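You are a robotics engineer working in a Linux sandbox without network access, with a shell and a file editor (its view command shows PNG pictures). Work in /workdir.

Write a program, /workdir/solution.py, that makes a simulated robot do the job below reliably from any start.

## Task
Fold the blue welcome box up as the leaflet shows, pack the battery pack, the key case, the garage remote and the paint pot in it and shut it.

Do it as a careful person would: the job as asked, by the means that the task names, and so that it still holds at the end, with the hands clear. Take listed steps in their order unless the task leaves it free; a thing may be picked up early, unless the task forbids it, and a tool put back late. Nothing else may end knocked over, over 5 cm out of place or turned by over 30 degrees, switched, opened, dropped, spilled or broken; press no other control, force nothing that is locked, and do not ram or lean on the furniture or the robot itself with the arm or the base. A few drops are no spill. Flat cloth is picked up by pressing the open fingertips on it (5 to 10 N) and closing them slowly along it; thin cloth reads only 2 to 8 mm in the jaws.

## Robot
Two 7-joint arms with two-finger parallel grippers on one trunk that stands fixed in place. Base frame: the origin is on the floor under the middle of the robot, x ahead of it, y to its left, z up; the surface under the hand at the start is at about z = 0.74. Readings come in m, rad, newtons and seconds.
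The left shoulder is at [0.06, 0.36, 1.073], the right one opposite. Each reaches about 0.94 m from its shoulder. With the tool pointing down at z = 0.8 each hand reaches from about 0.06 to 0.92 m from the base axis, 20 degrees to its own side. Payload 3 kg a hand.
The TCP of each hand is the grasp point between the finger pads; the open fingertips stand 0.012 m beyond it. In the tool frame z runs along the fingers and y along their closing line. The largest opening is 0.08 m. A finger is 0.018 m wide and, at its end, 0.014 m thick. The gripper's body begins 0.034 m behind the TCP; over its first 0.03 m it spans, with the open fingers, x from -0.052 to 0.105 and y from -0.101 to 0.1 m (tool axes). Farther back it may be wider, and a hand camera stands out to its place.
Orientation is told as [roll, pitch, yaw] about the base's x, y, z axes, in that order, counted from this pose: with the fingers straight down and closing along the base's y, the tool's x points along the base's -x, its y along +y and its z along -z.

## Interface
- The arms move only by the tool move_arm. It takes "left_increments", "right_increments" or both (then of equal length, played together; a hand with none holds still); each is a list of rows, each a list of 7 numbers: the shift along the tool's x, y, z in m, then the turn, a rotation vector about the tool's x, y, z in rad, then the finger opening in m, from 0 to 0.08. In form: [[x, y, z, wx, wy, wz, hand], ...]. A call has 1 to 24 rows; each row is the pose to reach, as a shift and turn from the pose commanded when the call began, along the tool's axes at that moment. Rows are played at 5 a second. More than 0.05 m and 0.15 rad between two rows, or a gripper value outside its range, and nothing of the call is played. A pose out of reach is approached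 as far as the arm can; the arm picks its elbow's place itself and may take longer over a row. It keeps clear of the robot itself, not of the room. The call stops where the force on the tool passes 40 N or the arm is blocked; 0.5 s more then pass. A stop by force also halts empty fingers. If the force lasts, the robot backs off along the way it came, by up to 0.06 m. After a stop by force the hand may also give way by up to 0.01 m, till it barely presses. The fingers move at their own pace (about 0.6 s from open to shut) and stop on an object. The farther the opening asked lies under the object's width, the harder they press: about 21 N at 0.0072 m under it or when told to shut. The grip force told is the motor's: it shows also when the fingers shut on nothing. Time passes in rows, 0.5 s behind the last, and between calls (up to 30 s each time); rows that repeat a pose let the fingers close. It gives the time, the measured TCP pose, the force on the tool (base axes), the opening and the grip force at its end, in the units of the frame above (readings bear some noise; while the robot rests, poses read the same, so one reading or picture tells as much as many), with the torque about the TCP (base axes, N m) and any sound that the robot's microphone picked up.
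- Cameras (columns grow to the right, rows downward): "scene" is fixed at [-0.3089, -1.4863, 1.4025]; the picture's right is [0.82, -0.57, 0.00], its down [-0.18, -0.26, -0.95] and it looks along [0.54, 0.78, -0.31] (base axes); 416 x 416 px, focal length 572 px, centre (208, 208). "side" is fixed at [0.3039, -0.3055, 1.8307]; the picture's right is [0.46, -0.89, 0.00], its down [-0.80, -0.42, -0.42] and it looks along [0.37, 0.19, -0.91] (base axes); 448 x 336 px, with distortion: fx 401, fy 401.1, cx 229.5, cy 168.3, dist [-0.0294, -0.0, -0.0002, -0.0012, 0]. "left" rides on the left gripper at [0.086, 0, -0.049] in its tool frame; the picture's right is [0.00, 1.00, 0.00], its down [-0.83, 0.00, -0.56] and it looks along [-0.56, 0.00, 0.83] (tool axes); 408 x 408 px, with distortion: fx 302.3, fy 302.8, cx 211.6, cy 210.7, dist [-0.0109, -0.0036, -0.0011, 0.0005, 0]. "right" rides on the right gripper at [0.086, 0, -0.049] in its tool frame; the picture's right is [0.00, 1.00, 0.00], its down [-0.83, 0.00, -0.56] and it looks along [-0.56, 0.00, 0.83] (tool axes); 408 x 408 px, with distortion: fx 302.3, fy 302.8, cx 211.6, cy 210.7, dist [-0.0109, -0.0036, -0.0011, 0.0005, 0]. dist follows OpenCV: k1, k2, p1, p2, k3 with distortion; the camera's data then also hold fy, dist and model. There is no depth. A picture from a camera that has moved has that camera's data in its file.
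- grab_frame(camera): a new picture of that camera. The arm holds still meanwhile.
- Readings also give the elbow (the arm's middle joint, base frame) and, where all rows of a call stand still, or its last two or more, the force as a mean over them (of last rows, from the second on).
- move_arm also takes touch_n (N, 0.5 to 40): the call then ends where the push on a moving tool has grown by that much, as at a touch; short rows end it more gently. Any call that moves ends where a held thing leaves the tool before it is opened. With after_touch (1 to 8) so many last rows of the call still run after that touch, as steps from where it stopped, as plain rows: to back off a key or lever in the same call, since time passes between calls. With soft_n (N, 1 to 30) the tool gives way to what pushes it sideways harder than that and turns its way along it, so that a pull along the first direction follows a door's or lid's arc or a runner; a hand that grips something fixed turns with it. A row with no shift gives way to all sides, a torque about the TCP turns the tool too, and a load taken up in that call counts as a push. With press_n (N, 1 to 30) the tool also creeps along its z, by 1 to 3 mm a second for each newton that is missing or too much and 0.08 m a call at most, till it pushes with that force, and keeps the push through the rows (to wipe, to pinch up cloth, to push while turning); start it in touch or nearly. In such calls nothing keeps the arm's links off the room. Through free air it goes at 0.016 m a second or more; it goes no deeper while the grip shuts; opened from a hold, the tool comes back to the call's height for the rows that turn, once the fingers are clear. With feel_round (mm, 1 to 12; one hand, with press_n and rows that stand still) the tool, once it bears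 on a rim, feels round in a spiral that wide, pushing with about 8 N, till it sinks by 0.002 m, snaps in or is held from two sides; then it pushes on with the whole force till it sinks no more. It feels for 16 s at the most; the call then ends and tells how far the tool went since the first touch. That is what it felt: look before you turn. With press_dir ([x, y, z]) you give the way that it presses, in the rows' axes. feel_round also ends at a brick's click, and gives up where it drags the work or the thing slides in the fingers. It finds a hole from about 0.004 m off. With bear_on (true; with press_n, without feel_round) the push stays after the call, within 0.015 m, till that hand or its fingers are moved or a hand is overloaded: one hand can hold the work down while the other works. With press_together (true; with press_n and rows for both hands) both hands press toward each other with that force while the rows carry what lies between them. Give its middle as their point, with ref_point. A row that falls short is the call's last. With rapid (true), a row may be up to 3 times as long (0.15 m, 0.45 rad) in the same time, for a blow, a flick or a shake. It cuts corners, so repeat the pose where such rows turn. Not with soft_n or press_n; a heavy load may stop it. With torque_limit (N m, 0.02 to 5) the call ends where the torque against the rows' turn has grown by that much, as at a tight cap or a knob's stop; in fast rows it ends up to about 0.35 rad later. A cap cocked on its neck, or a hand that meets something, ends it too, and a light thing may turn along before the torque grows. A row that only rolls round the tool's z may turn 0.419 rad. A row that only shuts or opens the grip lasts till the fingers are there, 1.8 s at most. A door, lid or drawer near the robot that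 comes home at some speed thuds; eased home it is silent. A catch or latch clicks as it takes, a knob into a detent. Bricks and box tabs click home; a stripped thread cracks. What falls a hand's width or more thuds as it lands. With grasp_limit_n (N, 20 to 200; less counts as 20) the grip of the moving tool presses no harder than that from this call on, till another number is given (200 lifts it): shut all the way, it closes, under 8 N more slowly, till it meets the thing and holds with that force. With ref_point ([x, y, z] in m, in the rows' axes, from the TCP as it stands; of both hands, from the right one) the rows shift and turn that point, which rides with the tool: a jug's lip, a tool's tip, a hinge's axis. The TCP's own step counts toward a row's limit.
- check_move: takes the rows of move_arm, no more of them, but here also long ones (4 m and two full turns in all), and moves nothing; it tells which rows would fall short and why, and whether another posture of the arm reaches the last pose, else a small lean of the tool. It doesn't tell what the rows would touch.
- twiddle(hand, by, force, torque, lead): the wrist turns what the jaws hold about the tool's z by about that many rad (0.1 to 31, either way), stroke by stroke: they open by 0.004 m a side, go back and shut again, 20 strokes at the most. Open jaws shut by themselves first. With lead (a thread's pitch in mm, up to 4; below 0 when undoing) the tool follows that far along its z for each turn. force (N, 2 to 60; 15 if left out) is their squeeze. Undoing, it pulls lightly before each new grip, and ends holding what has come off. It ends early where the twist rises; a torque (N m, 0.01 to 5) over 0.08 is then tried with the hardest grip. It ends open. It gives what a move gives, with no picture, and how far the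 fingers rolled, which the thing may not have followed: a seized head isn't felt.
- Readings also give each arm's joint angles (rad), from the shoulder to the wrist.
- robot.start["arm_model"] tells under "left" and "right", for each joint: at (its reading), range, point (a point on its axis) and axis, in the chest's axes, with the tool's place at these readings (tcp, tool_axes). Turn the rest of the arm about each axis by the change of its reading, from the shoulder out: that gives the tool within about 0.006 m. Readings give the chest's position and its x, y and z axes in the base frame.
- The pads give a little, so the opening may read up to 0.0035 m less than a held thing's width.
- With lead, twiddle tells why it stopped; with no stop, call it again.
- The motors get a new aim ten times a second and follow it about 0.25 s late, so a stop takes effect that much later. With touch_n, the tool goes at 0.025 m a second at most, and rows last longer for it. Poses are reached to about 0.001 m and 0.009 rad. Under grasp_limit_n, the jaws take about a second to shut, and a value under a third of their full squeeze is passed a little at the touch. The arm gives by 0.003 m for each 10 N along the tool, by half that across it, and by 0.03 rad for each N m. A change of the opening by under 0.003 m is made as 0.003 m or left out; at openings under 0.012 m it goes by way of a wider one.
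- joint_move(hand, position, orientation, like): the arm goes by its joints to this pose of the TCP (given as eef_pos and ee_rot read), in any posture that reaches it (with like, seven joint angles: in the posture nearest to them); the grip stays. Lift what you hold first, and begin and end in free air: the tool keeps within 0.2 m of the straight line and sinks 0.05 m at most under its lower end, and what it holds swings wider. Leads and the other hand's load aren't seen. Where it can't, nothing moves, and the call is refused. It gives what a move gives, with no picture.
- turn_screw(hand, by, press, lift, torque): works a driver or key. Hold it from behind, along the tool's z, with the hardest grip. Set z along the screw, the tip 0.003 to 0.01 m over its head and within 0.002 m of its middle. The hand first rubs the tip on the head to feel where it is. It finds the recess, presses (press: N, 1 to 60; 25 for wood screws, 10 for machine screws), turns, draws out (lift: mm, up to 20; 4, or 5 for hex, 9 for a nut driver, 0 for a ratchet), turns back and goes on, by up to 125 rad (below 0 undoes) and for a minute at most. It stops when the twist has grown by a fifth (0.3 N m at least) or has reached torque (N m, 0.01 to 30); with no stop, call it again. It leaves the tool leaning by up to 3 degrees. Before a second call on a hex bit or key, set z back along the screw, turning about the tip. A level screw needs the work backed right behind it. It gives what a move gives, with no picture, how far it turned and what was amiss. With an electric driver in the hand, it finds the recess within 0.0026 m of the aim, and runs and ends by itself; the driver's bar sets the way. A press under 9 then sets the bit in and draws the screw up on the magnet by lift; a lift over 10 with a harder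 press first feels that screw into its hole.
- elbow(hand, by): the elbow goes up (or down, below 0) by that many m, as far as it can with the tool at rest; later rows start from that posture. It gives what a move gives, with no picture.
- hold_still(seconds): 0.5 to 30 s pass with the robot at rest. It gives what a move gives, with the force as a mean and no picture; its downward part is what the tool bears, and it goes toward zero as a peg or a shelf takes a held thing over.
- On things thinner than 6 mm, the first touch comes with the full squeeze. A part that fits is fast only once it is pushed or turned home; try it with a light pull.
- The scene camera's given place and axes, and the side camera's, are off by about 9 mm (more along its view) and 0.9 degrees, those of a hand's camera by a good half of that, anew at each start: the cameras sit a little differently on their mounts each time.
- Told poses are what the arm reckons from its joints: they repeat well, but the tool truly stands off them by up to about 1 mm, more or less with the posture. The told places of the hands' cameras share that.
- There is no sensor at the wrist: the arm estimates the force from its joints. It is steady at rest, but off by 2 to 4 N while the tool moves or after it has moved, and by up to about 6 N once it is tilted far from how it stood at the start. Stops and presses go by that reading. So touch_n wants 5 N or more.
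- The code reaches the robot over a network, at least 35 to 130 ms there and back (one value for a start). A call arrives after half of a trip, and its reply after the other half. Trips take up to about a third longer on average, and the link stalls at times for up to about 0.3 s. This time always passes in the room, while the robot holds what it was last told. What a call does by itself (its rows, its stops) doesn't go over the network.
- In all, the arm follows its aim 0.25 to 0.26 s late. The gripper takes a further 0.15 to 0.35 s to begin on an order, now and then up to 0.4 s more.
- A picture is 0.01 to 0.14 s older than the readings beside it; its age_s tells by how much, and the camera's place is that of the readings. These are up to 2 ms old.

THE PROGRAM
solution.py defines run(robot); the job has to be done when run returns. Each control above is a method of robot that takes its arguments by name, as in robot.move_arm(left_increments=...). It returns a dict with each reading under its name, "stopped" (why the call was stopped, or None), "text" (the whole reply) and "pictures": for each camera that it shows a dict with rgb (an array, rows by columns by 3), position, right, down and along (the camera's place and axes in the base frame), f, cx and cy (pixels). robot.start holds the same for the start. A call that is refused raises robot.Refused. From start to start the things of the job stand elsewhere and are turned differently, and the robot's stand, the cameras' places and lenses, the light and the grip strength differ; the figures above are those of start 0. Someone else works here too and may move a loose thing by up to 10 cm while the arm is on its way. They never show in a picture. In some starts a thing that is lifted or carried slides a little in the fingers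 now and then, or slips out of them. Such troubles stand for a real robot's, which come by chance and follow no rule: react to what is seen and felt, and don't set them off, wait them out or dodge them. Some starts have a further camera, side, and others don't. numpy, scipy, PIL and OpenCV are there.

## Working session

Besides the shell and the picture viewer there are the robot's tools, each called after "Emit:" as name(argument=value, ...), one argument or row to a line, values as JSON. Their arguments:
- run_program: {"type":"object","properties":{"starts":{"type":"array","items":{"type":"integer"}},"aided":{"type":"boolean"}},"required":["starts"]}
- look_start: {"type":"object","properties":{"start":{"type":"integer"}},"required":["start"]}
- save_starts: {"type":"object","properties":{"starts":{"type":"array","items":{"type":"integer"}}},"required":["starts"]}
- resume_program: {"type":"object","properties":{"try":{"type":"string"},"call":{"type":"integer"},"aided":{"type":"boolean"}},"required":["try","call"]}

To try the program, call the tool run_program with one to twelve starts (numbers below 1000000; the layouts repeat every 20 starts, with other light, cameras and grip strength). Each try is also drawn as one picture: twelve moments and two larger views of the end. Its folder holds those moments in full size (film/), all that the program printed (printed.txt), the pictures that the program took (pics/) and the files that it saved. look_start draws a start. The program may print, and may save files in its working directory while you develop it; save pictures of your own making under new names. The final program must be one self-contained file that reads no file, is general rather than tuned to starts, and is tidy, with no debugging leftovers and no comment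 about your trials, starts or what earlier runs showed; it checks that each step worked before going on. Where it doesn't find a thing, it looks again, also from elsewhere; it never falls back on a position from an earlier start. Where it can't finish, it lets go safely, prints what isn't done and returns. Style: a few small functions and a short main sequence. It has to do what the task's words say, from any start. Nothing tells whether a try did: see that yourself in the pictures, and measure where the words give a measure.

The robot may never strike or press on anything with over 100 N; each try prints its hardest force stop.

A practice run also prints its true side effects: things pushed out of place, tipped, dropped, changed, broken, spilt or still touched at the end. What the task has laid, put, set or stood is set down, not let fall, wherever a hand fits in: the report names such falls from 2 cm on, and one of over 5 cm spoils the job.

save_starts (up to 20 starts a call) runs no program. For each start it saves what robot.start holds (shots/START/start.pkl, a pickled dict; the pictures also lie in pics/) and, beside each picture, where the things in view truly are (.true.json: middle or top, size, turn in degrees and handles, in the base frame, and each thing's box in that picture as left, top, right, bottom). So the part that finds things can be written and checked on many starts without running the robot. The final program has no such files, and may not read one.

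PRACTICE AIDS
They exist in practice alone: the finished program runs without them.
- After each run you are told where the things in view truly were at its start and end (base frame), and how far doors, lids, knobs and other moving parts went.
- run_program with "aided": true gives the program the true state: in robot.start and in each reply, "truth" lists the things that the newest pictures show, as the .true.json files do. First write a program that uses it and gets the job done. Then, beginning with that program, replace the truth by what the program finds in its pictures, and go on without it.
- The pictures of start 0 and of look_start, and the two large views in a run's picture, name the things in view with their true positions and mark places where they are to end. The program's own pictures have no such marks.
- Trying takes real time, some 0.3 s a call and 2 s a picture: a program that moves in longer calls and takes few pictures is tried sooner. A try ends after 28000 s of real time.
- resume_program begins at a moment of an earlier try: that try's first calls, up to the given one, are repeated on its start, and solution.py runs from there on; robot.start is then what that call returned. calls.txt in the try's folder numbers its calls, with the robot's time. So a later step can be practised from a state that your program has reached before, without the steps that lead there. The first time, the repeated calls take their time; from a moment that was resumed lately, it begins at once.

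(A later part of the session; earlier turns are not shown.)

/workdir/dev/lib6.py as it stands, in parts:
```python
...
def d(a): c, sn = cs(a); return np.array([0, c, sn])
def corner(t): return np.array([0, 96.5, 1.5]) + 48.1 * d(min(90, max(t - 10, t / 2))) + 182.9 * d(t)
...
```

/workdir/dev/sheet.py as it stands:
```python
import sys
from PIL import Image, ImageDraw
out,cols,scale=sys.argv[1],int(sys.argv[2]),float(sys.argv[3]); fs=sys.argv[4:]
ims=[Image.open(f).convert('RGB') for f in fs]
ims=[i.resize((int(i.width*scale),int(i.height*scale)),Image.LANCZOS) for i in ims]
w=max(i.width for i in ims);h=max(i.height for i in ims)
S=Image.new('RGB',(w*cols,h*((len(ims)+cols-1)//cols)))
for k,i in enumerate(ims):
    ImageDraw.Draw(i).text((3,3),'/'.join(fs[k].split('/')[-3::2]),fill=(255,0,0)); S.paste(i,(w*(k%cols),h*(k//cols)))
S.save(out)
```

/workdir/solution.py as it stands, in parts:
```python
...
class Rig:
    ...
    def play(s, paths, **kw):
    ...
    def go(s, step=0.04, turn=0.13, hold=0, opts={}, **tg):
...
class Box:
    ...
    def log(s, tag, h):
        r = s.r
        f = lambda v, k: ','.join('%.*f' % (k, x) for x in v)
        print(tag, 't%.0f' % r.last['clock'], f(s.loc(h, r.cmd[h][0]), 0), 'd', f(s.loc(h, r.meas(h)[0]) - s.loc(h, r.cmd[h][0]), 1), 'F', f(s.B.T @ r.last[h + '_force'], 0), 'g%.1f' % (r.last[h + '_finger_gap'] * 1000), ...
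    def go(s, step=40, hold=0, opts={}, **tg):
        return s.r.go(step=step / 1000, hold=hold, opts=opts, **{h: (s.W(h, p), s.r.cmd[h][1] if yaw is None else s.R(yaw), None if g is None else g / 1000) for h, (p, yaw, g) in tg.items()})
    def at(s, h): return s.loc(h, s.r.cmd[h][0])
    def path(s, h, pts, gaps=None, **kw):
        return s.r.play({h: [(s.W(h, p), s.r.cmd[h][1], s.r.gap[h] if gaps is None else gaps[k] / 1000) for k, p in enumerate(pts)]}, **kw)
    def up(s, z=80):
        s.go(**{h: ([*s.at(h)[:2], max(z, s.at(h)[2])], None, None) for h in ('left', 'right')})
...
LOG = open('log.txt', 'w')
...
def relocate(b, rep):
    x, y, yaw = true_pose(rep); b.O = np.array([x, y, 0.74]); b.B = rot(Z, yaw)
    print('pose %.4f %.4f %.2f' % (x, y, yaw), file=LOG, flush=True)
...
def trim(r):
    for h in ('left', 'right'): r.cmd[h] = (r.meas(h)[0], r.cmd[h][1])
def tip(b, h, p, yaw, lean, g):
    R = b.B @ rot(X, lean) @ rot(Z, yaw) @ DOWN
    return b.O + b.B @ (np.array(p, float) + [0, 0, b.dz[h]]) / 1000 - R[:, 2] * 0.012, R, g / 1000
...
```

```bash
cd /workdir && cat runs/023_start8/log.txt | cut -c1-220; tail -1 runs/023_start8/calls.txt;  python3 dev/sheet.py tmp/a.png 4 1.0 $(ls runs/023_start8/pics/*.png | tail -8)
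```

```text
grip t323 76,427,4 d -0.6,-0.0,0.2 F 2,1,1 g52.8 fw=89.5 iw=96.1 llw=88 ls=88.7 lf=58.3 rbe=89.1 rlw=89.5 rs=88.7 wt=83 | box [0.522, -0.054, 0.742] 6 0
set t329 -31,39,7 d 0.3,0.1,0.1 F 1,1,-2 g52.8 lbe=90.8 | box [0.522, -0.054, 0.741] 6 0
open t330 -31,39,7 d 0.4,0.2,-0.3 F -0,1,-1 g60.7 
grip t338 238,451,4 d -0.5,-0.7,-0.4 F 1,0,0 g40.3 
set t345 35,-36,7 d 0.3,0.1,0.9 F -0,0,-1 g40.3 
open t346 35,-36,7 d 0.3,0.1,1.0 F -0,1,-1 g50.4 
grip t354 58,-269,4 d 0.3,0.6,-0.5 F -0,-1,-0 g44.4 
set t359 -34,-36,7 d 0.4,-0.1,0.2 F -3,-0,1 g44.4 
open t361 -34,-36,7 d 0.4,-0.2,0.1 F -3,-0,1 g53.3 
grip t369 -10,-363,4 d 0.3,-1.3,-0.1 F -2,-1,0 g33.4 
set t375 39,39,7 d 0.3,0.2,0.0 F -1,-1,3 g33.1 
open t377 39,39,7 d 0.3,0.2,-0.1 F -1,-1,2 g42.2 
pose 0.5218 -0.0545 5.77
pinch t385 0,327,18 d -0.0,0.6,0.2 F 0,1,2 g2.6 iw=97.1 lf=89.7 | box [0.522, -0.054, 0.742] 6 0
lift t388 0,150,234 d 0.2,0.8,0.6 F -1,2,-2 g2.6 l=12 lf=44.1
open t390 0,134,224 d 0.4,0.8,0.2 F 1,1,0 g40.1 l=9.5 lf=75.2 | box [0.522, -0.054, 0.741] 6 0
hook t392 0,123,175 d 0.3,0.4,0.1 F 0,1,1 g79.9 bw=12.2 l=-3.6 | box [0.521, -0.054, 0.741] 6 0
f off t397 0,123,175 d 0.2,0.6,0.7 F 0,1,-0 g79.9 lf=58.5 wt=81.9
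arc 100 t398 0,43,178 d -0.1,0.3,0.7 F 0,0,0 g79.9 
arc 120 t400 0,-17,157 d -0.0,1.1,0.5 F 1,1,-0 g79.9 
arc 140 t401 -0,-56,124 d 1.0,0.7,0.9 F 1,1,-1 g79.9 
arc 160 t402 0,-83,80 d 0.2,0.2,1.0 F 1,0,-0 g79.9 
tuck t404 0,-72,86 d 0.8,0.3,1.0 F 1,1,1 g56.4 
tuck t406 0,-64,91 d 0.2,0.0,0.8 F 1,-0,-0 g36.5 
enter 166 t407 0,-68,76 d 0.4,0.1,1.6 F 1,-0,-0 g36.5 
enter 171 t408 0,-71,64 d 0.1,0.6,2.4 F 1,2,4 g35.5 
let t409 0,-76,61 d 1.6,0.7,7.0 F -2,7,12 g46.3 | box [0.523, -0.063, 0.742] 6 0
upright t411 -0,-75,65 d 0.3,-0.2,1.5 F -0,0,-0 g48.5 bw=13.9 l=-2.9 | box [0.524, -0.067, 0.741] 6 0
press 177 t412 0,-75,59 d 0.2,0.8,1.2 F 0,1,-0 g48.5 
press 179 t413 -0,-75,54 d -0.3,-0.0,0.3 F 0,0,-0 g48.5 
press 180 t414 -0,-75,51 d -0.1,0.1,1.0 F -0,0,1 g48.5 
press 181 t414 -0,-75,49 d 0.0,0.2,3.1 F -1,1,4 g48.2 
press 182 t415 0,-75,46 d 0.0,-0.5,5.3 F -2,3,10 g47.8 | box [0.524, -0.068, 0.741] 6 0
off t416 0,-75,106 d -0.2,0.9,0.5 F 1,-0,-2 g48.5 
later t428 0,-75,166 d 0.7,0.3,0.3 F 1,-2,-1 g48.5 
304 428.2 s move_arm
```

View /workdir/tmp/a.png

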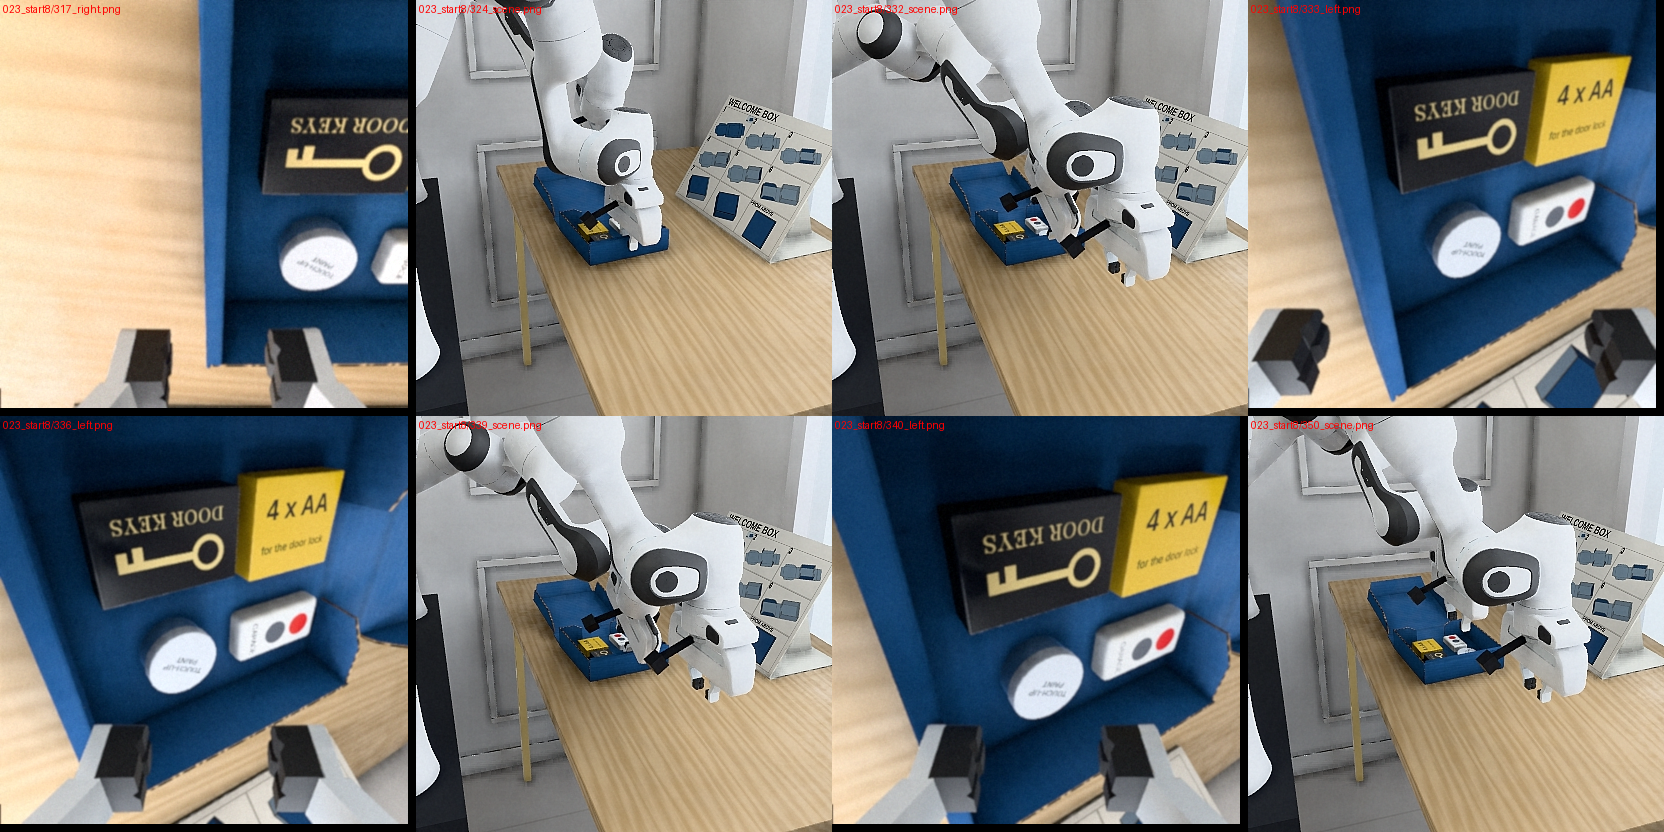

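```bash
cd /workdir
cat > dev/lib7.py <<'E'
def shut(robot, r, b):
    h = 'left'
    def hook(Q, g, lean): return tip(b, h, Q + g / 2 * d(180 + lean), 0, lean, g)
    def Q(t, k=35): return corner(t) + 1.5 * d(max(t - 90, 0)) - k * d(max(t, 90))
    r.go(left=hook(Q(8, -60) + 25 * Y, 80, 0), right=tip(b, 'right', (0, -200, 90), 0, 0, 30)); b.go(right=((0, -93, 90), 0, 30)); trim(r)
    relocate(b, robot.grab_frame(camera='right'))
    b.go(step=25, right=((0, -93, 25), 0, 30)); b.go(right=((0, -93, 25), 0, 0))
    r.go(step=.015, left=hook(Q(8, 7) + 25 * Y, 80, 0)); b.log('behind', h)
    r.go(step=.005, left=hook(Q(8, 7) - 2 * Y, 80, 0)); b.log('hook', h); robot.grab_frame(camera='left')
    def on(t): return hook(Q(t, np.interp(t, [60, 85, 115], [7, 17, 35])) - np.interp(t, [50, 75], [2.5, 0]) * d(t), np.interp(t, [30, 60, 90, 115], [80, 48, 48, 80]), np.interp(t, [135, 160], [0, 25]))
    for seg in np.array_split(np.arange(10, 86, 5), 4):
        r.play({h: [on(t) for t in seg]}); b.log('arc %d' % seg[-1], h)
    robot.grab_frame(camera='scene')
    b.go(right=((0, -93, 25), 0, 30)); b.go(right=((0, -93, 58), 0, 30)); b.go(right=((0, -420, 70), 0, 30)); b.log('f off', h)
    for seg in np.array_split(np.arange(90, 161, 5), 5):
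        r.play({h: [on(t) for t in seg]}); b.log('arc %d' % seg[-1], h)
    robot.grab_frame(camera='scene'); robot.grab_frame(camera='left')
    for seg in np.array_split(np.linspace(80, 36, 12)[1:], 2):
        r.play({h: [hook(Q(160), g, 30) for g in seg]}); b.log('tuck', h)
    robot.grab_frame(camera='left')
    for seg in ((162, 164, 166), (168, 170, 171)):
        r.play({h: [hook(Q(t), 36, 30) for t in seg]}); b.log('enter %d' % seg[-1], h)
    robot.grab_frame(camera='scene'); robot.grab_frame(camera='left')
    r.play({h: [hook(Q(171 + k * .6), 36 + 3.2 * max(0, k - 2), 30 - 5 * k) for k in range(1, 7)]}); b.log('upright', h)
    for t in (177, 179, 180, 181, 182):
        r.play({h: [hook(Q(t), 48, 0)]}); b.log('press %d' % t, h)
    b.go(left=(b.at(h) + 60 * Z, 0, 48)); b.log('off', h)
    r.last = robot.hold_still(seconds=10); robot.grab_frame(camera='scene'); b.go(left=(b.at(h) + 60 * Z, 0, 48)); b.log('later', h)
E
cat > dev/e17.py <<'E'
def run(robot):
    r = Rig(robot); b = Box(r, 0.524, -0.068, 5.67); b.dz = {'left': 0.1, 'right': -0.7}
    shut(robot, r, b)
E
cat dev/lib[0-7].py dev/e17.py > solution.py
```

```text
(no output)
```

Emit:
resume_program(
  try="023_start8",
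  call=304,
  aided=true,
)

```text
start 8: the program crashed; ended at 451 s after 24 calls; force stops 1, the hardest at 44 N; side effects: hb box flap is still touched; picture: runs/024_start8/film.png
truly, at the start (base frame, m): blue welcome box middle [0.51, -0.053, 0.741], turned 5.0 degrees; battery pack middle [0.555, 0.378, 0.748], turned 77.0 degrees; blue welcome box inside top [0.51, -0.052, 0.743], turned 5.0 degrees; key case middle [0.606, -0.316, 0.749], turned -86.0 degrees; garage remote middle [0.548, -0.416, 0.748], turned 29.0 degrees; paint pot middle [0.714, 0.418, 0.75], turned -119.0 degrees; blue welcome box lid middle [0.489, 0.182, 0.741], turned to 0.0 degrees (shut 90.0, open 0.0); blue welcome box right lid wing middle [0.595, 0.195, 0.741], turned to 0.0 degrees (shut 90.0, open 0.0); blue welcome box lid flap middle [0.48, 0.293, 0.741], turned to 0.0 degrees (shut 90.0, open 0.0); blue welcome box left lid wing middle [0.384, 0.176, 0.741], turned to 0.0 degrees (shut 90.0, open 0.0); blue welcome box back wall middle [0.5, 0.067, 0.741], turned to -0.0 degrees (shut 90.0, open 0.0); blue welcome box inner wall middle [0.526, -0.228, 0.741], turned to 0.0 degrees (shut 90.0, open 0.0); blue welcome box right back ear middle [0.615, 0.077, 0.741], turned to 0.0 degrees (shut 90.0, open 0.0); blue welcome box wall top middle [0.524, -0.201, 0.741], turned to -0.0 degrees (shut 90.0, open 0.0); blue welcome box front wall middle [0.521, -0.174, 0.741], turned to -0.0 degrees (shut 90.0, open 0.0); blue welcome box left front ear middle [0.406, -0.186, 0.741], turned to -0.0 degrees (shut 90.0, open 0.0)
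truly, at the end (base frame, m): blue welcome box middle [0.535, -0.139, 0.741], turned 6.0 degrees; battery pack middle [0.5, -0.1, 0.751], turned 96.0 degrees; blue welcome box inside top [0.535, -0.137, 0.743], turned 6.0 degrees; key case middle [0.506, -0.177, 0.752], turned -84.0 degrees; garage remote middle [0.57, -0.089, 0.751], turned 6.0 degrees; paint pot middle [0.575, -0.166, 0.753], turned -110.0 degrees; blue welcome box lid flap middle [0.536, -0.148, 0.93], turned to 64.6 degrees (shut 90.0, open 0.0); blue welcome box lid middle [0.528, -0.076, 0.86], turned to 60.3 degrees (shut 90.0, open 0.0); blue welcome box left lid wing middle [0.443, -0.103, 0.851], turned to 87.4 degrees (shut 90.0, open 0.0); blue welcome box right lid wing middle [0.617, -0.083, 0.851], turned to 88.0 degrees (shut 90.0, open 0.0); blue welcome box wall top middle [0.546, -0.232, 0.79], turned to 80.3 degrees (shut 90.0, open 0.0); blue welcome box inner wall middle [0.546, -0.228, 0.767], turned to 98.7 degrees (shut 90.0, open 0.0); blue welcome box left side middle [0.444, -0.149, 0.766], turned to 88.7 degrees (shut 90.0, open 0.0); blue welcome box right side middle [0.627, -0.129, 0.766], turned to 88.5 degrees (shut 90.0, open 0.0); blue welcome box front wall middle [0.546, -0.235, 0.766], turned to 89.5 degrees (shut 90.0, open 0.0); blue welcome box left back ear middle [0.46, -0.061, 0.766], turned to 105.1 degrees (shut 90.0, open 0.0)
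truly, parts that move: blue welcome box lid turns from 90 (shut) to 0 (open) degrees: 0 at the start, -3.6 to 61.2 on the way, 60.3 at the end; blue welcome box right lid wing turns from 90 (shut) to 0 (open) degrees: 0 at the start, 0 to 89.5 on the way, 88 at the end; blue welcome box lid flap turns from 90 (shut) to 0 (open) degrees: 0 at the start, -9.5 to 89.7 on the way, 64.6 at the end; blue welcome box left lid wing turns from 90 (shut) to 0 (open) degrees: 0 at the start, 0 to 88.3 on the way, 87.4 at the end; blue welcome box back wall turns from 90 (shut) to 0 (open) degrees: -0 at the start, -0.1 to 52 on the way, 52 at the end; blue welcome box inner wall turns from 90 (shut) to 0 (open) degrees: 0 at the start, 0 to 98.9 on the way, 98.7 at the end; blue welcome box right back ear turns from 90 (shut) to 0 (open) degrees: 0 at the start, 0 to 89.1 on the way, 89 at the end; blue welcome box wall top turns from 90 (shut) to 0 (open) degrees: -0 at the start, -0 to 83.1 on the way, 80.3 at the end
STOPPED stopped in row 2 (left hand): the force on the tool passed its limit at 44 N (the readings are from after the stop); the commanded pose is now the measured one
Traceback (most recent call last):
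  File "solution.py", line 420, in run
    shut(robot, r, b)
    ~~~~^^^^^^^^^^^^^
  File "solution.py", line 408, in shut
    r.play({h: [hook(Q(160), g, 30) for g in seg]}); b.log('tuck', h)
    ~~~~~~^^^^^^^^^^^^^^^^^^^^^^^^^^^^^^^^^^^^^^^^^
  File "solution.py", line 28, in play
    s.last = s.robot.move_arm(**args, **kw)
             ~~~~~~~~~~~~~~~~^^^^^^^^^^^^^^
Refused: row 1 steps farther than a row can; nothing moved
```

```bash
cd /workdir && cat runs/024_start8/log.txt | cut -c1-220; tail -1 runs/024_start8/calls.txt;  python3 dev/sheet.py tmp/a.png 4 1.0 $(ls runs/024_start8/pics/*.png | tail -8)
```

```text
pose 0.5239 -0.0690 5.56
behind t433 0,312,23 d -0.2,-0.0,0.1 F 1,2,0 g79.9 bw=9 fw=89.6 iw=98.7 llw=87.9 ls=88.7 l=-3.4 lf=58.3 rlw=89.5 rs=88.7 wt=81.8 | box [0.524, -0.069, 0.741] 5 0
hook t434 0,285,23 d 0.1,1.2,0.1 F -1,5,1 g79.9 lf=82.5 | box [0.525, -0.07, 0.741] 5 0
arc 25 t436 0,268,83 d 0.1,1.4,0.7 F 0,6,1 g79.9 bw=22.6 l=-0.3 lf=69.4 | box [0.525, -0.071, 0.741] 5 0
arc 45 t437 -0,233,150 d 0.9,0.7,1.2 F 1,5,3 g64.8 bw=38.6 l=4.8 lf=49.1
arc 65 t438 0,178,197 d 0.3,0.2,2.3 F -0,5,6 g49.4 lbe=90.7 l=11.3 lf=17
arc 85 t440 0,102,213 d 0.6,0.4,1.7 F -1,3,4 g49.0 l=39.5 lf=-8.9 | box [0.525, -0.07, 0.741] 5 0
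f off t445 0,102,213 d 0.3,0.3,1.1 F -1,1,0 g48.7 bw=49.5 l=41.4 wt=80.5
arc 100 t446 0,40,204 d 0.4,0.4,0.4 F 0,1,0 g61.0 bw=52 l=56.6 lf=4.2
arc 115 t448 -0,-5,184 d 1.2,-0.0,1.0 F -1,2,1 g79.9 l=60.3 lf=13.1
arc 130 t449 0,-37,164 d 1.7,-0.2,2.5 F 0,1,4 g79.9 lbe=93.9 l=61.2 lf=34.2 | box [0.53, -0.105, 0.741] 6 0
arc 145 t450 -0,-65,129 d 4.0,-1.4,18.6 F 1,9,34 g79.9 lbe=100.7 lf=64.3 | box [0.535, -0.139, 0.741] 6 0
arc 160 t451 4,-69,147 d 0.0,0.0,0.0 F 2,-0,5 g79.9 lbe=105.1 l=60.3 rlw=88.1 stopped in row 2 (left hand): the force on the tool passed its limit at 44 N (the readings are from after the stop); the commanded pose is now
327 450.9 s grab_frame
```

View /workdir/tmp/a.png

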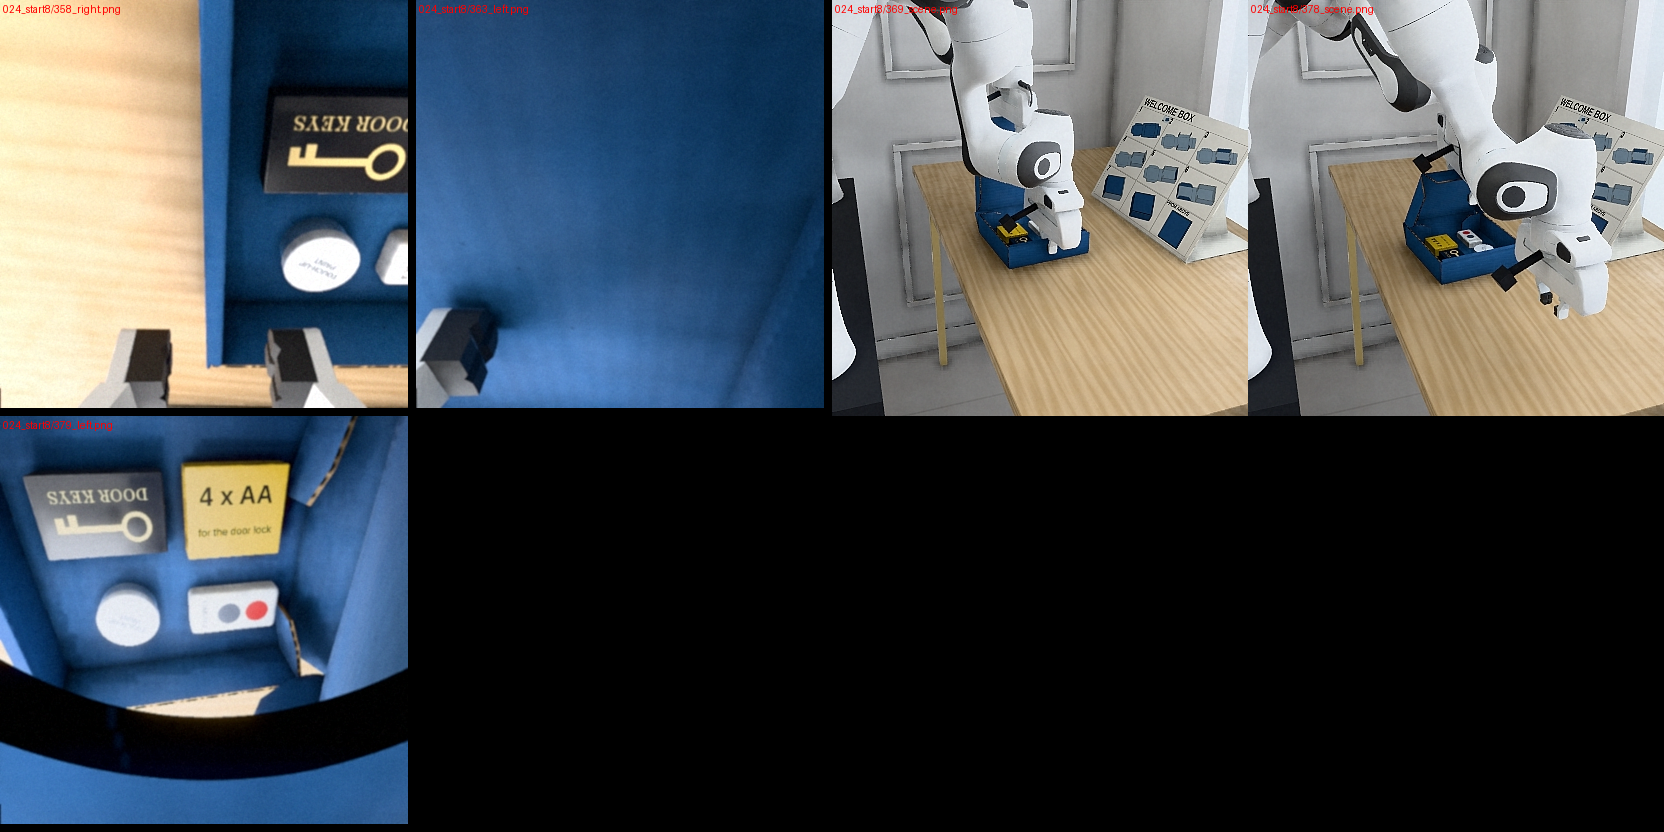

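```bash
cd /workdir
grep -n " 37[6-9]\.\| 38[0-3]\." runs/023_start8/calls.txt
cat > dev/lib7.py <<'E'
def flap_over(robot, r, b, top=165, dwell=1):
    h = 'left'; H = np.array([0, 327.5, 1.5])
    def C(th):
        return H + 1.5 * d(th - 90) + (39 * d(th) - 7 * Z if th < 90 else 32 * d(th)) + 7.8 * Y - Z * np.interp(th, [120, 170], [0, 2])
    b.go(left=((0, 365, 80), -90, 80), right=((0, 180, 80), 90, 80)); trim(r)
    relocate(b, robot.grab_frame(camera='left'))
    b.go(left=((0, 365, 25), -90, 80), right=((0, 180, 8), 90, 80)); b.go(step=4, right=((0, 180, -5), 90, 80))
    b.path(h, [C(t) for t in np.linspace(50, top, 16)] + [C(top)] * dwell); b.log('flap', h)
    b.path(h, [C(t) + 3 * Z for t in range(top - 10, 80, -12)] + [C(80) + 30 * Z]); b.log('free', h); b.up(80)
def hook(b, Q, g, lean): return tip(b, 'left', Q + g / 2 * d(180 + lean), 0, lean, g)
def prebend(robot, r, b, top=60):
    h = 'left'
    b.go(left=((0, 329, 80), 0, 40), right=((0, -93, 80), 0, 30)); trim(r)
    b.go(step=25, left=((0, 329, 18), 0, 40), right=((0, -93, 25), 0, 30)); b.go(left=((0, 327.5, 18), 0, 0), right=((0, -93, 25), 0, 0)); b.log('pinch', h)
    def pinched(t, g=0):
        lean = np.interp(t, [10, 50], [0, 35]); return tip(b, h, corner(t) + 16.5 * d(90 + lean), 0, lean, g)
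    r.play({h: [pinched(t) for t in np.linspace(0, top, 11)[1:]]}); b.log('lift', h)
    r.play({h: [pinched(t) for t in np.linspace(top, 17, 9)[1:]]}); r.go(left=pinched(17, 40)); b.log('open', h)
    b.go(left=(b.at(h) + 40 * Z, None, 40), right=((0, -93, 25), 0, 30)); b.up(80); b.log('off', h)
def shut(robot, r, b):
    h = 'left'
    def stop(lean): return tip(b, 'right', np.array([0, -98.5, 42]) - 8.8 * d(lean), 90, lean, 80)
    def Q(t, k=35, lean=0): return corner(t) + 1.5 * d(max(t - 90, lean)) - k * d(max(t, 90 + lean))
    b.go(right=((0, -115, 80), 90, 80)); trim(r)
    relocate(b, robot.grab_frame(camera='right'))
    b.go(step=25, right=((0, -112, 42), 90, 80)); r.go(right=stop(15), left=hook(b, Q(9, -70, -20) + 8 * Y, 60, -20))
    r.go(step=.015, left=hook(b, Q(9, 9, -20) + 8 * Y, 60, -20)); b.log('behind %s' % r.last['left_elbow'], h)
    r.go(step=.004, left=hook(b, Q(9, 8, -20) - 1.5 * Y, 60, -20)); b.log('hook', h); robot.grab_frame(camera='left')
    def on(t):
        lean = np.interp(t, [70, 110, 135, 160], [-20, 0, 0, 25])
        return hook(b, Q(t, np.interp(t, [60, 85, 115], [8, 17, 35]), lean) - np.interp(t, [30, 60], [1.5, 0]) * d(t), np.interp(t, [90, 115], [60, 70]), lean)
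    for seg in np.array_split(np.arange(10, 131, 5), 8):
        r.play({h: [on(t) for t in seg], 'right': [stop(np.interp(t, [40, 90], [15, 40])) for t in seg]}); b.log('arc %d' % seg[-1], h)
    robot.grab_frame(camera='scene'); print(r.last['left_elbow'], r.last['right_elbow'], file=LOG)
    r.go(right=tip(b, 'right', (0, -330, 60), 90, 30, 80)); b.log('f off', h)
    for seg in np.array_split(np.arange(135, 161, 5), 3):
        r.play({h: [on(t) for t in seg]}); b.log('arc %d' % seg[-1], h)
    robot.grab_frame(camera='right'); robot.grab_frame(camera='left')
    for seg in np.array_split(np.linspace(70, 36, 10)[1:], 2):
        r.play({h: [hook(b, Q(160), g, 30) for g in seg]}); b.log('tuck', h)
    robot.grab_frame(camera='left')
    for seg in ((162, 164, 166), (168, 170, 171)):
        r.play({h: [hook(b, Q(t), 36, 30) for t in seg]}); b.log('enter %d' % seg[-1], h)
    robot.grab_frame(camera='right'); robot.grab_frame(camera='left')
    r.play({h: [hook(b, Q(171 + k * .6), 36 + 3.2 * max(0, k - 2), 30 - 5 * k) for k in range(1, 7)]}); b.log('upright', h)
    for t in (177, 179, 180, 181, 182):
        r.play({h: [hook(b, Q(t), 48, 0)]}); b.log('press %d' % t, h)
    b.go(left=(b.at(h) + 60 * Z, 0, 48)); b.log('off', h)
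    r.last = robot.hold_still(seconds=10); robot.grab_frame(camera='scene'); b.go(left=(b.at(h) + 60 * Z, 0, 48)); b.log('later', h)
E
cat > dev/e17.py <<'E'
def run(robot):
    r = Rig(robot); b = Box(r, 0.522, -0.054, 5.67); b.dz = {'left': 0.1, 'right': -0.7}
    flap_over(robot, r, b); prebend(robot, r, b); shut(robot, r, b)
E
cat dev/lib[0-7].py dev/e17.py > solution.py
```

```text
266:266 376.9 s move_arm
267:267 378.0 s move_arm
268:268 378.1 s grab_frame
269:269 381.2 s move_arm
270:270 381.3 s grab_frame
271:271 382.4 s move_arm
272:272 383.2 s move_arm
```

Emit:
resume_program(
  try="023_start8",
  call=267,
  aided=true,
)

```text
start 8: the program ran to its end; ended at 453 s after 54 calls; force stops 0; side effects: hb box flap is still touched; hb remote was dropped, not set down; garage remote was let fall 5 cm into its place; picture: runs/025_start8/film.png
truly, at the start (base frame, m): blue welcome box middle [0.51, -0.053, 0.741], turned 5.0 degrees; battery pack middle [0.555, 0.378, 0.748], turned 77.0 degrees; blue welcome box inside top [0.51, -0.052, 0.743], turned 5.0 degrees; key case middle [0.606, -0.316, 0.749], turned -86.0 degrees; garage remote middle [0.548, -0.416, 0.748], turned 29.0 degrees; paint pot middle [0.714, 0.418, 0.75], turned -119.0 degrees; blue welcome box lid middle [0.489, 0.182, 0.741], turned to 0.0 degrees (shut 90.0, open 0.0); blue welcome box right lid wing middle [0.595, 0.195, 0.741], turned to 0.0 degrees (shut 90.0, open 0.0); blue welcome box lid flap middle [0.48, 0.293, 0.741], turned to 0.0 degrees (shut 90.0, open 0.0); blue welcome box left lid wing middle [0.384, 0.176, 0.741], turned to 0.0 degrees (shut 90.0, open 0.0); blue welcome box back wall middle [0.5, 0.067, 0.741], turned to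 -0.0 degrees (shut 90.0, open 0.0); blue welcome box inner wall middle [0.526, -0.228, 0.741], turned to 0.0 degrees (shut 90.0, open 0.0); blue welcome box right back ear middle [0.615, 0.077, 0.741], turned to 0.0 degrees (shut 90.0, open 0.0); blue welcome box wall top middle [0.524, -0.201, 0.741], turned to -0.0 degrees (shut 90.0, open 0.0); blue welcome box front wall middle [0.521, -0.174, 0.741], turned to -0.0 degrees (shut 90.0, open 0.0); blue welcome box left front ear middle [0.406, -0.186, 0.741], turned to -0.0 degrees (shut 90.0, open 0.0)
truly, at the end (base frame, m): blue welcome box middle [0.522, -0.054, 0.741], turned 6.0 degrees; battery pack middle [0.488, -0.017, 0.751], turned 96.0 degrees; key case middle [0.493, -0.094, 0.752], turned -84.0 degrees; garage remote middle [0.545, -0.425, 0.748], turned 35.0 degrees; paint pot middle [0.561, -0.086, 0.753], turned -114.0 degrees; blue welcome box lid flap middle [0.527, -0.102, 0.892], turned to 86.6 degrees (shut 90.0, open 0.0); blue welcome box wall top middle [0.531, -0.147, 0.79], turned to 81.2 degrees (shut 90.0, open 0.0); blue welcome box lid middle [0.519, -0.019, 0.848], turned to 60.0 degrees (shut 90.0, open 0.0); blue welcome box inner wall middle [0.531, -0.143, 0.767], turned to 97.9 degrees (shut 90.0, open 0.0); blue welcome box left lid wing middle [0.433, -0.042, 0.835], turned to 87.8 degrees (shut 90.0, open 0.0); blue welcome box right lid wing middle [0.607, -0.025, 0.835], turned to 89.4 degrees (shut 90.0, open 0.0); blue welcome box front wall middle [0.531, -0.15, 0.766], turned to 89.5 degrees (shut 90.0, open 0.0); blue welcome box left side middle [0.43, -0.063, 0.766], turned to 88.7 degrees (shut 90.0, open 0.0); blue welcome box right side middle [0.614, -0.045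, 0.766], turned to 88.7 degrees (shut 90.0, open 0.0); blue welcome box back wall middle [0.512, 0.047, 0.765], turned to 79.9 degrees (shut 90.0, open 0.0); blue welcome box left back ear middle [0.448, 0.033, 0.766], turned to 88.7 degrees (shut 90.0, open 0.0)
truly, parts that move: blue welcome box lid turns from 90 (shut) to 0 (open) degrees: 0 at the start, -2.3 to 92.8 on the way, 60 at the end; blue welcome box right lid wing turns from 90 (shut) to 0 (open) degrees: 0 at the start, 0 to 89.5 on the way, 89.4 at the end; blue welcome box lid flap turns from 90 (shut) to 0 (open) degrees: 0 at the start, 0 to 167.5 on the way, 86.6 at the end; blue welcome box left lid wing turns from 90 (shut) to 0 (open) degrees: 0 at the start, 0 to 88 on the way, 87.8 at the end; blue welcome box back wall turns from 90 (shut) to 0 (open) degrees: -0 at the start, -0.1 to 90.5 on the way, 79.9 at the end; blue welcome box inner wall turns from 90 (shut) to 0 (open) degrees: 0 at the start, 0 to 97.9 on the way, 97.9 at the end; blue welcome box right back ear turns from 90 (shut) to 0 (open) degrees: 0 at the start, 0 to 89.3 on the way, 89.3 at the end; blue welcome box wall top turns from 90 (shut) to 0 (open) degrees: -0 at the start, -0 to 83 on the way, 81.2 at the end
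STOPPED stopped in row 5 (left hand): the held thing left the tool; the commanded pose is now the measured one
```

```bash
cd /workdir && cat runs/025_start8/log.txt | cut -c1-220; tail -1 runs/025_start8/calls.txt;  python3 dev/sheet.py tmp/a.png 4 1.0 $(ls runs/025_start8/pics/*.png | tail -8)
```

```text
pose 0.5219 -0.0543 5.80
flap t386 0,305,9 d 0.2,-0.3,1.1 F 2,2,2 g79.9 iw=96.1 lbe=90.7 llw=87.9 ls=88.7 lf=167.5 rbe=89.1 rlw=89.5 rs=88.7 wt=83 | box [0.522, -0.054, 0.741] 6 0
free t389 -0,344,63 d 0.3,-0.8,0.3 F -1,1,0 g79.9 lf=86.3
pinch t396 0,328,18 d -0.0,0.4,-0.2 F 0,0,-1 g2.6 fw=89.6 iw=97.4 lf=90 | box [0.522, -0.054, 0.742] 6 0
lift t398 -0,203,208 d -0.1,0.3,-0.4 F 2,1,-1 g2.6 l=13.3 lf=64.3
open t402 -0,316,78 d 0.4,0.5,0.9 F -1,2,1 g39.6 l=-1 lf=81
off t404 -0,316,118 d 0.3,0.2,0.1 F 1,1,-1 g39.6 wt=81.5 | box [0.522, -0.054, 0.741] 6 0
pose 0.5221 -0.0540 5.74
behind [0.249, 0.3801, 1.339] t412 0,307,34 d -1.0,0.5,0.2 F -1,0,0 g59.8 bw=10.1 l=-2.1 lf=81.8
hook t413 0,298,35 d -0.6,0.4,0.5 F 0,1,-1 g60.0 | box [0.522, -0.055, 0.741] 6 0
arc 25 t414 0,282,92 d -0.7,0.3,0.5 F 0,-1,-1 g59.8 bw=21.7 l=1.6
arc 40 t416 0,252,144 d -0.6,0.2,-0.1 F 1,2,-0 g59.8 bw=33.2 l=5.8
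arc 55 t417 -0,210,187 d -1.3,0.5,0.4 F 2,1,-1 g60.0 bw=44.6 l=10.1
arc 70 t418 -0,156,213 d -0.7,0.9,0.1 F 1,1,1 g59.8 bw=58.4 l=11.7
arc 85 t419 -0,98,219 d -1.5,0.8,-0.4 F 1,0,0 g59.8 bw=74.1 l=10.8 | box [0.522, -0.054, 0.741] 6 0
arc 100 t421 -0,40,207 d -0.7,0.5,-0.3 F 1,1,-0 g63.8 bw=90.3 l=9.4 | box [0.522, -0.055, 0.741] 6 0
arc 115 t422 0,0,184 d -0.7,0.6,0.3 F 1,1,0 g70.1 l=23.8
arc 130 t423 -0,-32,164 d -1.1,0.6,0.4 F -1,1,1 g70.1 l=38.9
[0.2619, 0.2601, 1.3092] [0.296, -0.5279, 1.225]
f off t426 -0,-32,164 d -1.1,0.8,0.2 F 2,1,0 g70.1 
arc 140 t427 0,-52,143 d -0.8,0.7,0.2 F 1,2,0 g70.1 l=49
arc 150 t428 0,-68,115 d -1.5,0.7,0.3 F -0,-0,-0 g70.1 l=59.1
arc 160 t429 0,-79,86 d -0.5,0.4,0.7 F -1,0,2 g70.1 l=69
tuck t431 -1,-70,88 d 0.0,0.0,0.0 F 1,2,-1 g49.9 lf=98.3 stopped in row 5 (left hand): the held thing left the tool; the commanded pose is now the measured one
tuck t432 -0,-64,91 d -0.1,0.0,0.2 F 1,-1,1 g35.5 bw=85.4 lbe=89.6 l=75.1 lf=112.1 | box [0.522, -0.054, 0.741] 6 0
enter 166 t433 -0,-68,76 d 0.0,0.5,-0.0 F 1,-0,0 g35.5 bw=86.4 l=80 lf=110
enter 171 t434 -0,-71,64 d -0.1,-0.2,2.2 F -0,1,5 g34.8 l=83.5 lf=106.6
upright t436 -0,-75,65 d 0.0,0.0,0.7 F 0,1,2 g48.5 bw=88.8 l=85.7 lf=92.4
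press 177 t437 0,-75,59 d 0.0,0.0,0.8 F 1,-1,1 g48.5 l=88 lf=91.1
press 179 t438 -0,-75,54 d -0.1,0.1,0.2 F 1,0,2 g48.5 l=90.1 lf=89.6
press 180 t439 0,-75,51 d -0.1,0.2,0.3 F 1,1,2 g48.5 l=90.9
press 181 t439 0,-75,49 d -0.0,0.2,0.3 F 1,0,2 g48.5 l=91.9 lf=88.2
press 182 t440 -0,-75,46 d 0.1,-0.0,0.8 F 0,-0,1 g48.5 l=92.8 lf=87.3
off t441 -0,-75,106 d 0.2,0.8,-0.8 F 1,1,-1 g48.5 bw=85.3 l=75
later t453 -0,-75,166 d -0.5,0.1,0.6 F 0,-1,0 g48.5 bw=79.9 l=60 lf=86.6
321 452.6 s move_arm
```

View /workdir/tmp/a.png

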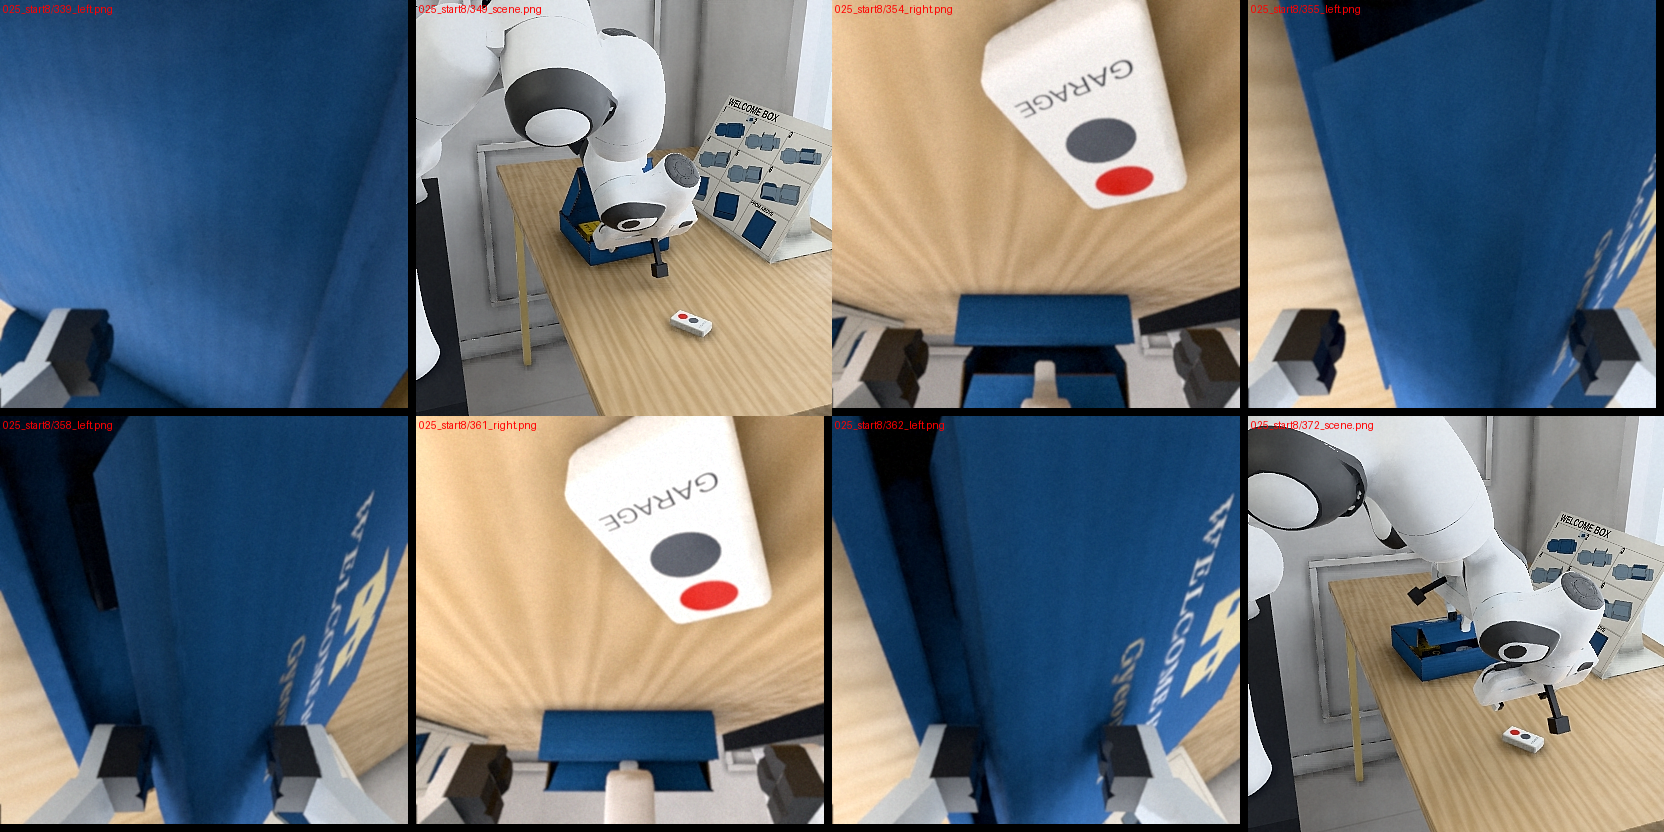

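```bash
cd /workdir
python3 - <<'E'
import re
s=open('/workdir/dev/lib7.py').read()
i=s.index("def shut(")
s=s[:i]+'''def sure(r, paths):
    if not r.play(paths): r.go(step=.004, **{h: p[-1] for h, p in paths.items()})
def shut(robot, r, b):
    h = 'left'
    def stop(lean): return tip(b, 'right', np.array([0, -98.5, 42]) - 8.8 * d(lean), 90, lean, 80)
    def Q(t, k=35, lean=0): return corner(t) + 1.5 * d(max(t - 90, lean)) - k * d(max(t, 90 + lean))
    b.go(right=((0, -115, 80), 90, 80)); trim(r)
    relocate(b, robot.grab_frame(camera='right'))
    def on(t):
        lean = np.interp(t, [50, 110, 135, 160], [-33, 0, 0, 25])
        return hook(b, Q(t, np.interp(t, [30, 50, 85, 115], [4.5, 9, 17, 35]), lean), np.interp(t, [90, 115], [70, 80]), lean)
    b.go(step=25, right=((0, -112, 42), 90, 80)); r.go(right=stop(15), left=hook(b, Q(9, -75, -33) + 12 * d(-33), 70, -33)); trim(r)
    r.go(step=.015, left=hook(b, Q(9, 4.5, -33) + 8 * d(-33), 70, -33)); b.log('behind %s' % r.last['left_elbow'], h)
    for seg in np.array_split(np.arange(10, 131, 5), 8):
        r.play({h: [on(t) for t in seg], 'right': [stop(np.interp(t, [40, 90], [15, 40])) for t in seg]}); b.log('arc %d' % seg[-1], h)
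    r.go(right=tip(b, 'right', (0, -330, 60), 90, 30, 80)); b.log('f off', h)
    for seg in np.array_split(np.arange(135, 161, 5), 3):
        r.play({h: [on(t) for t in seg]}); b.log('arc %d' % seg[-1], h)
    for seg in np.array_split(np.linspace(80, 40, 11)[1:], 2):
        sure(r, {h: [hook(b, Q(160), g, 30) for g in seg]}); b.log('tuck', h)
    for seg in ((162, 164, 166), (168, 170)):
        sure(r, {h: [hook(b, Q(t), 40, 30) for t in seg]}); b.log('enter %d' % seg[-1], h)
    robot.grab_frame(camera='right')
    sure(r, {h: [hook(b, Q(170 + k * .8), 40 + 3.2 * max(0, k - 3), 30 - 5 * k) for k in range(1, 7)]}); b.log('upright', h)
    for t in (177, 180, 182):
        sure(r, {h: [hook(b, Q(t), 50, 0)]}); b.log('press %d' % t, h)
    b.go(left=(b.at(h) + 25 * Z, 0, 50)); b.log('off', h)
    for k in range(2):
        r.last = robot.hold_still(seconds=10); b.go(left=(b.at(h), 0, 50)); b.log('later', h)
    for t in (177, 180, 182, 183, 184):
        sure(r, {h: [hook(b, Q(t), 50, 0)]}); b.log('press %d' % t, h)
    r.last = robot.hold_still(seconds=20)
    b.go(left=(b.at(h) + 60 * Z, 0, 50)); b.log('off', h)
    for k in range(2):
        r.last = robot.hold_still(seconds=15); b.go(left=(b.at(h), 0, 50)); b.log('later', h)
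    robot.grab_frame(camera='scene'); robot.grab_frame(camera='right'); robot.grab_frame(camera='left')
'''
open('/workdir/dev/lib7.py','w').write(s)
E
cat > dev/e17.py <<'E'
EPS = 0.25
def run(robot):
    r = Rig(robot); b = Box(r, 0.522, -0.054, 5.67); b.dz = {'left': 0.1, 'right': -0.7}
    prebend(robot, r, b, 75); shut(robot, r, b)
E
cat dev/lib[0-7].py dev/e17.py > solution.py
```

```text
(no output)
```

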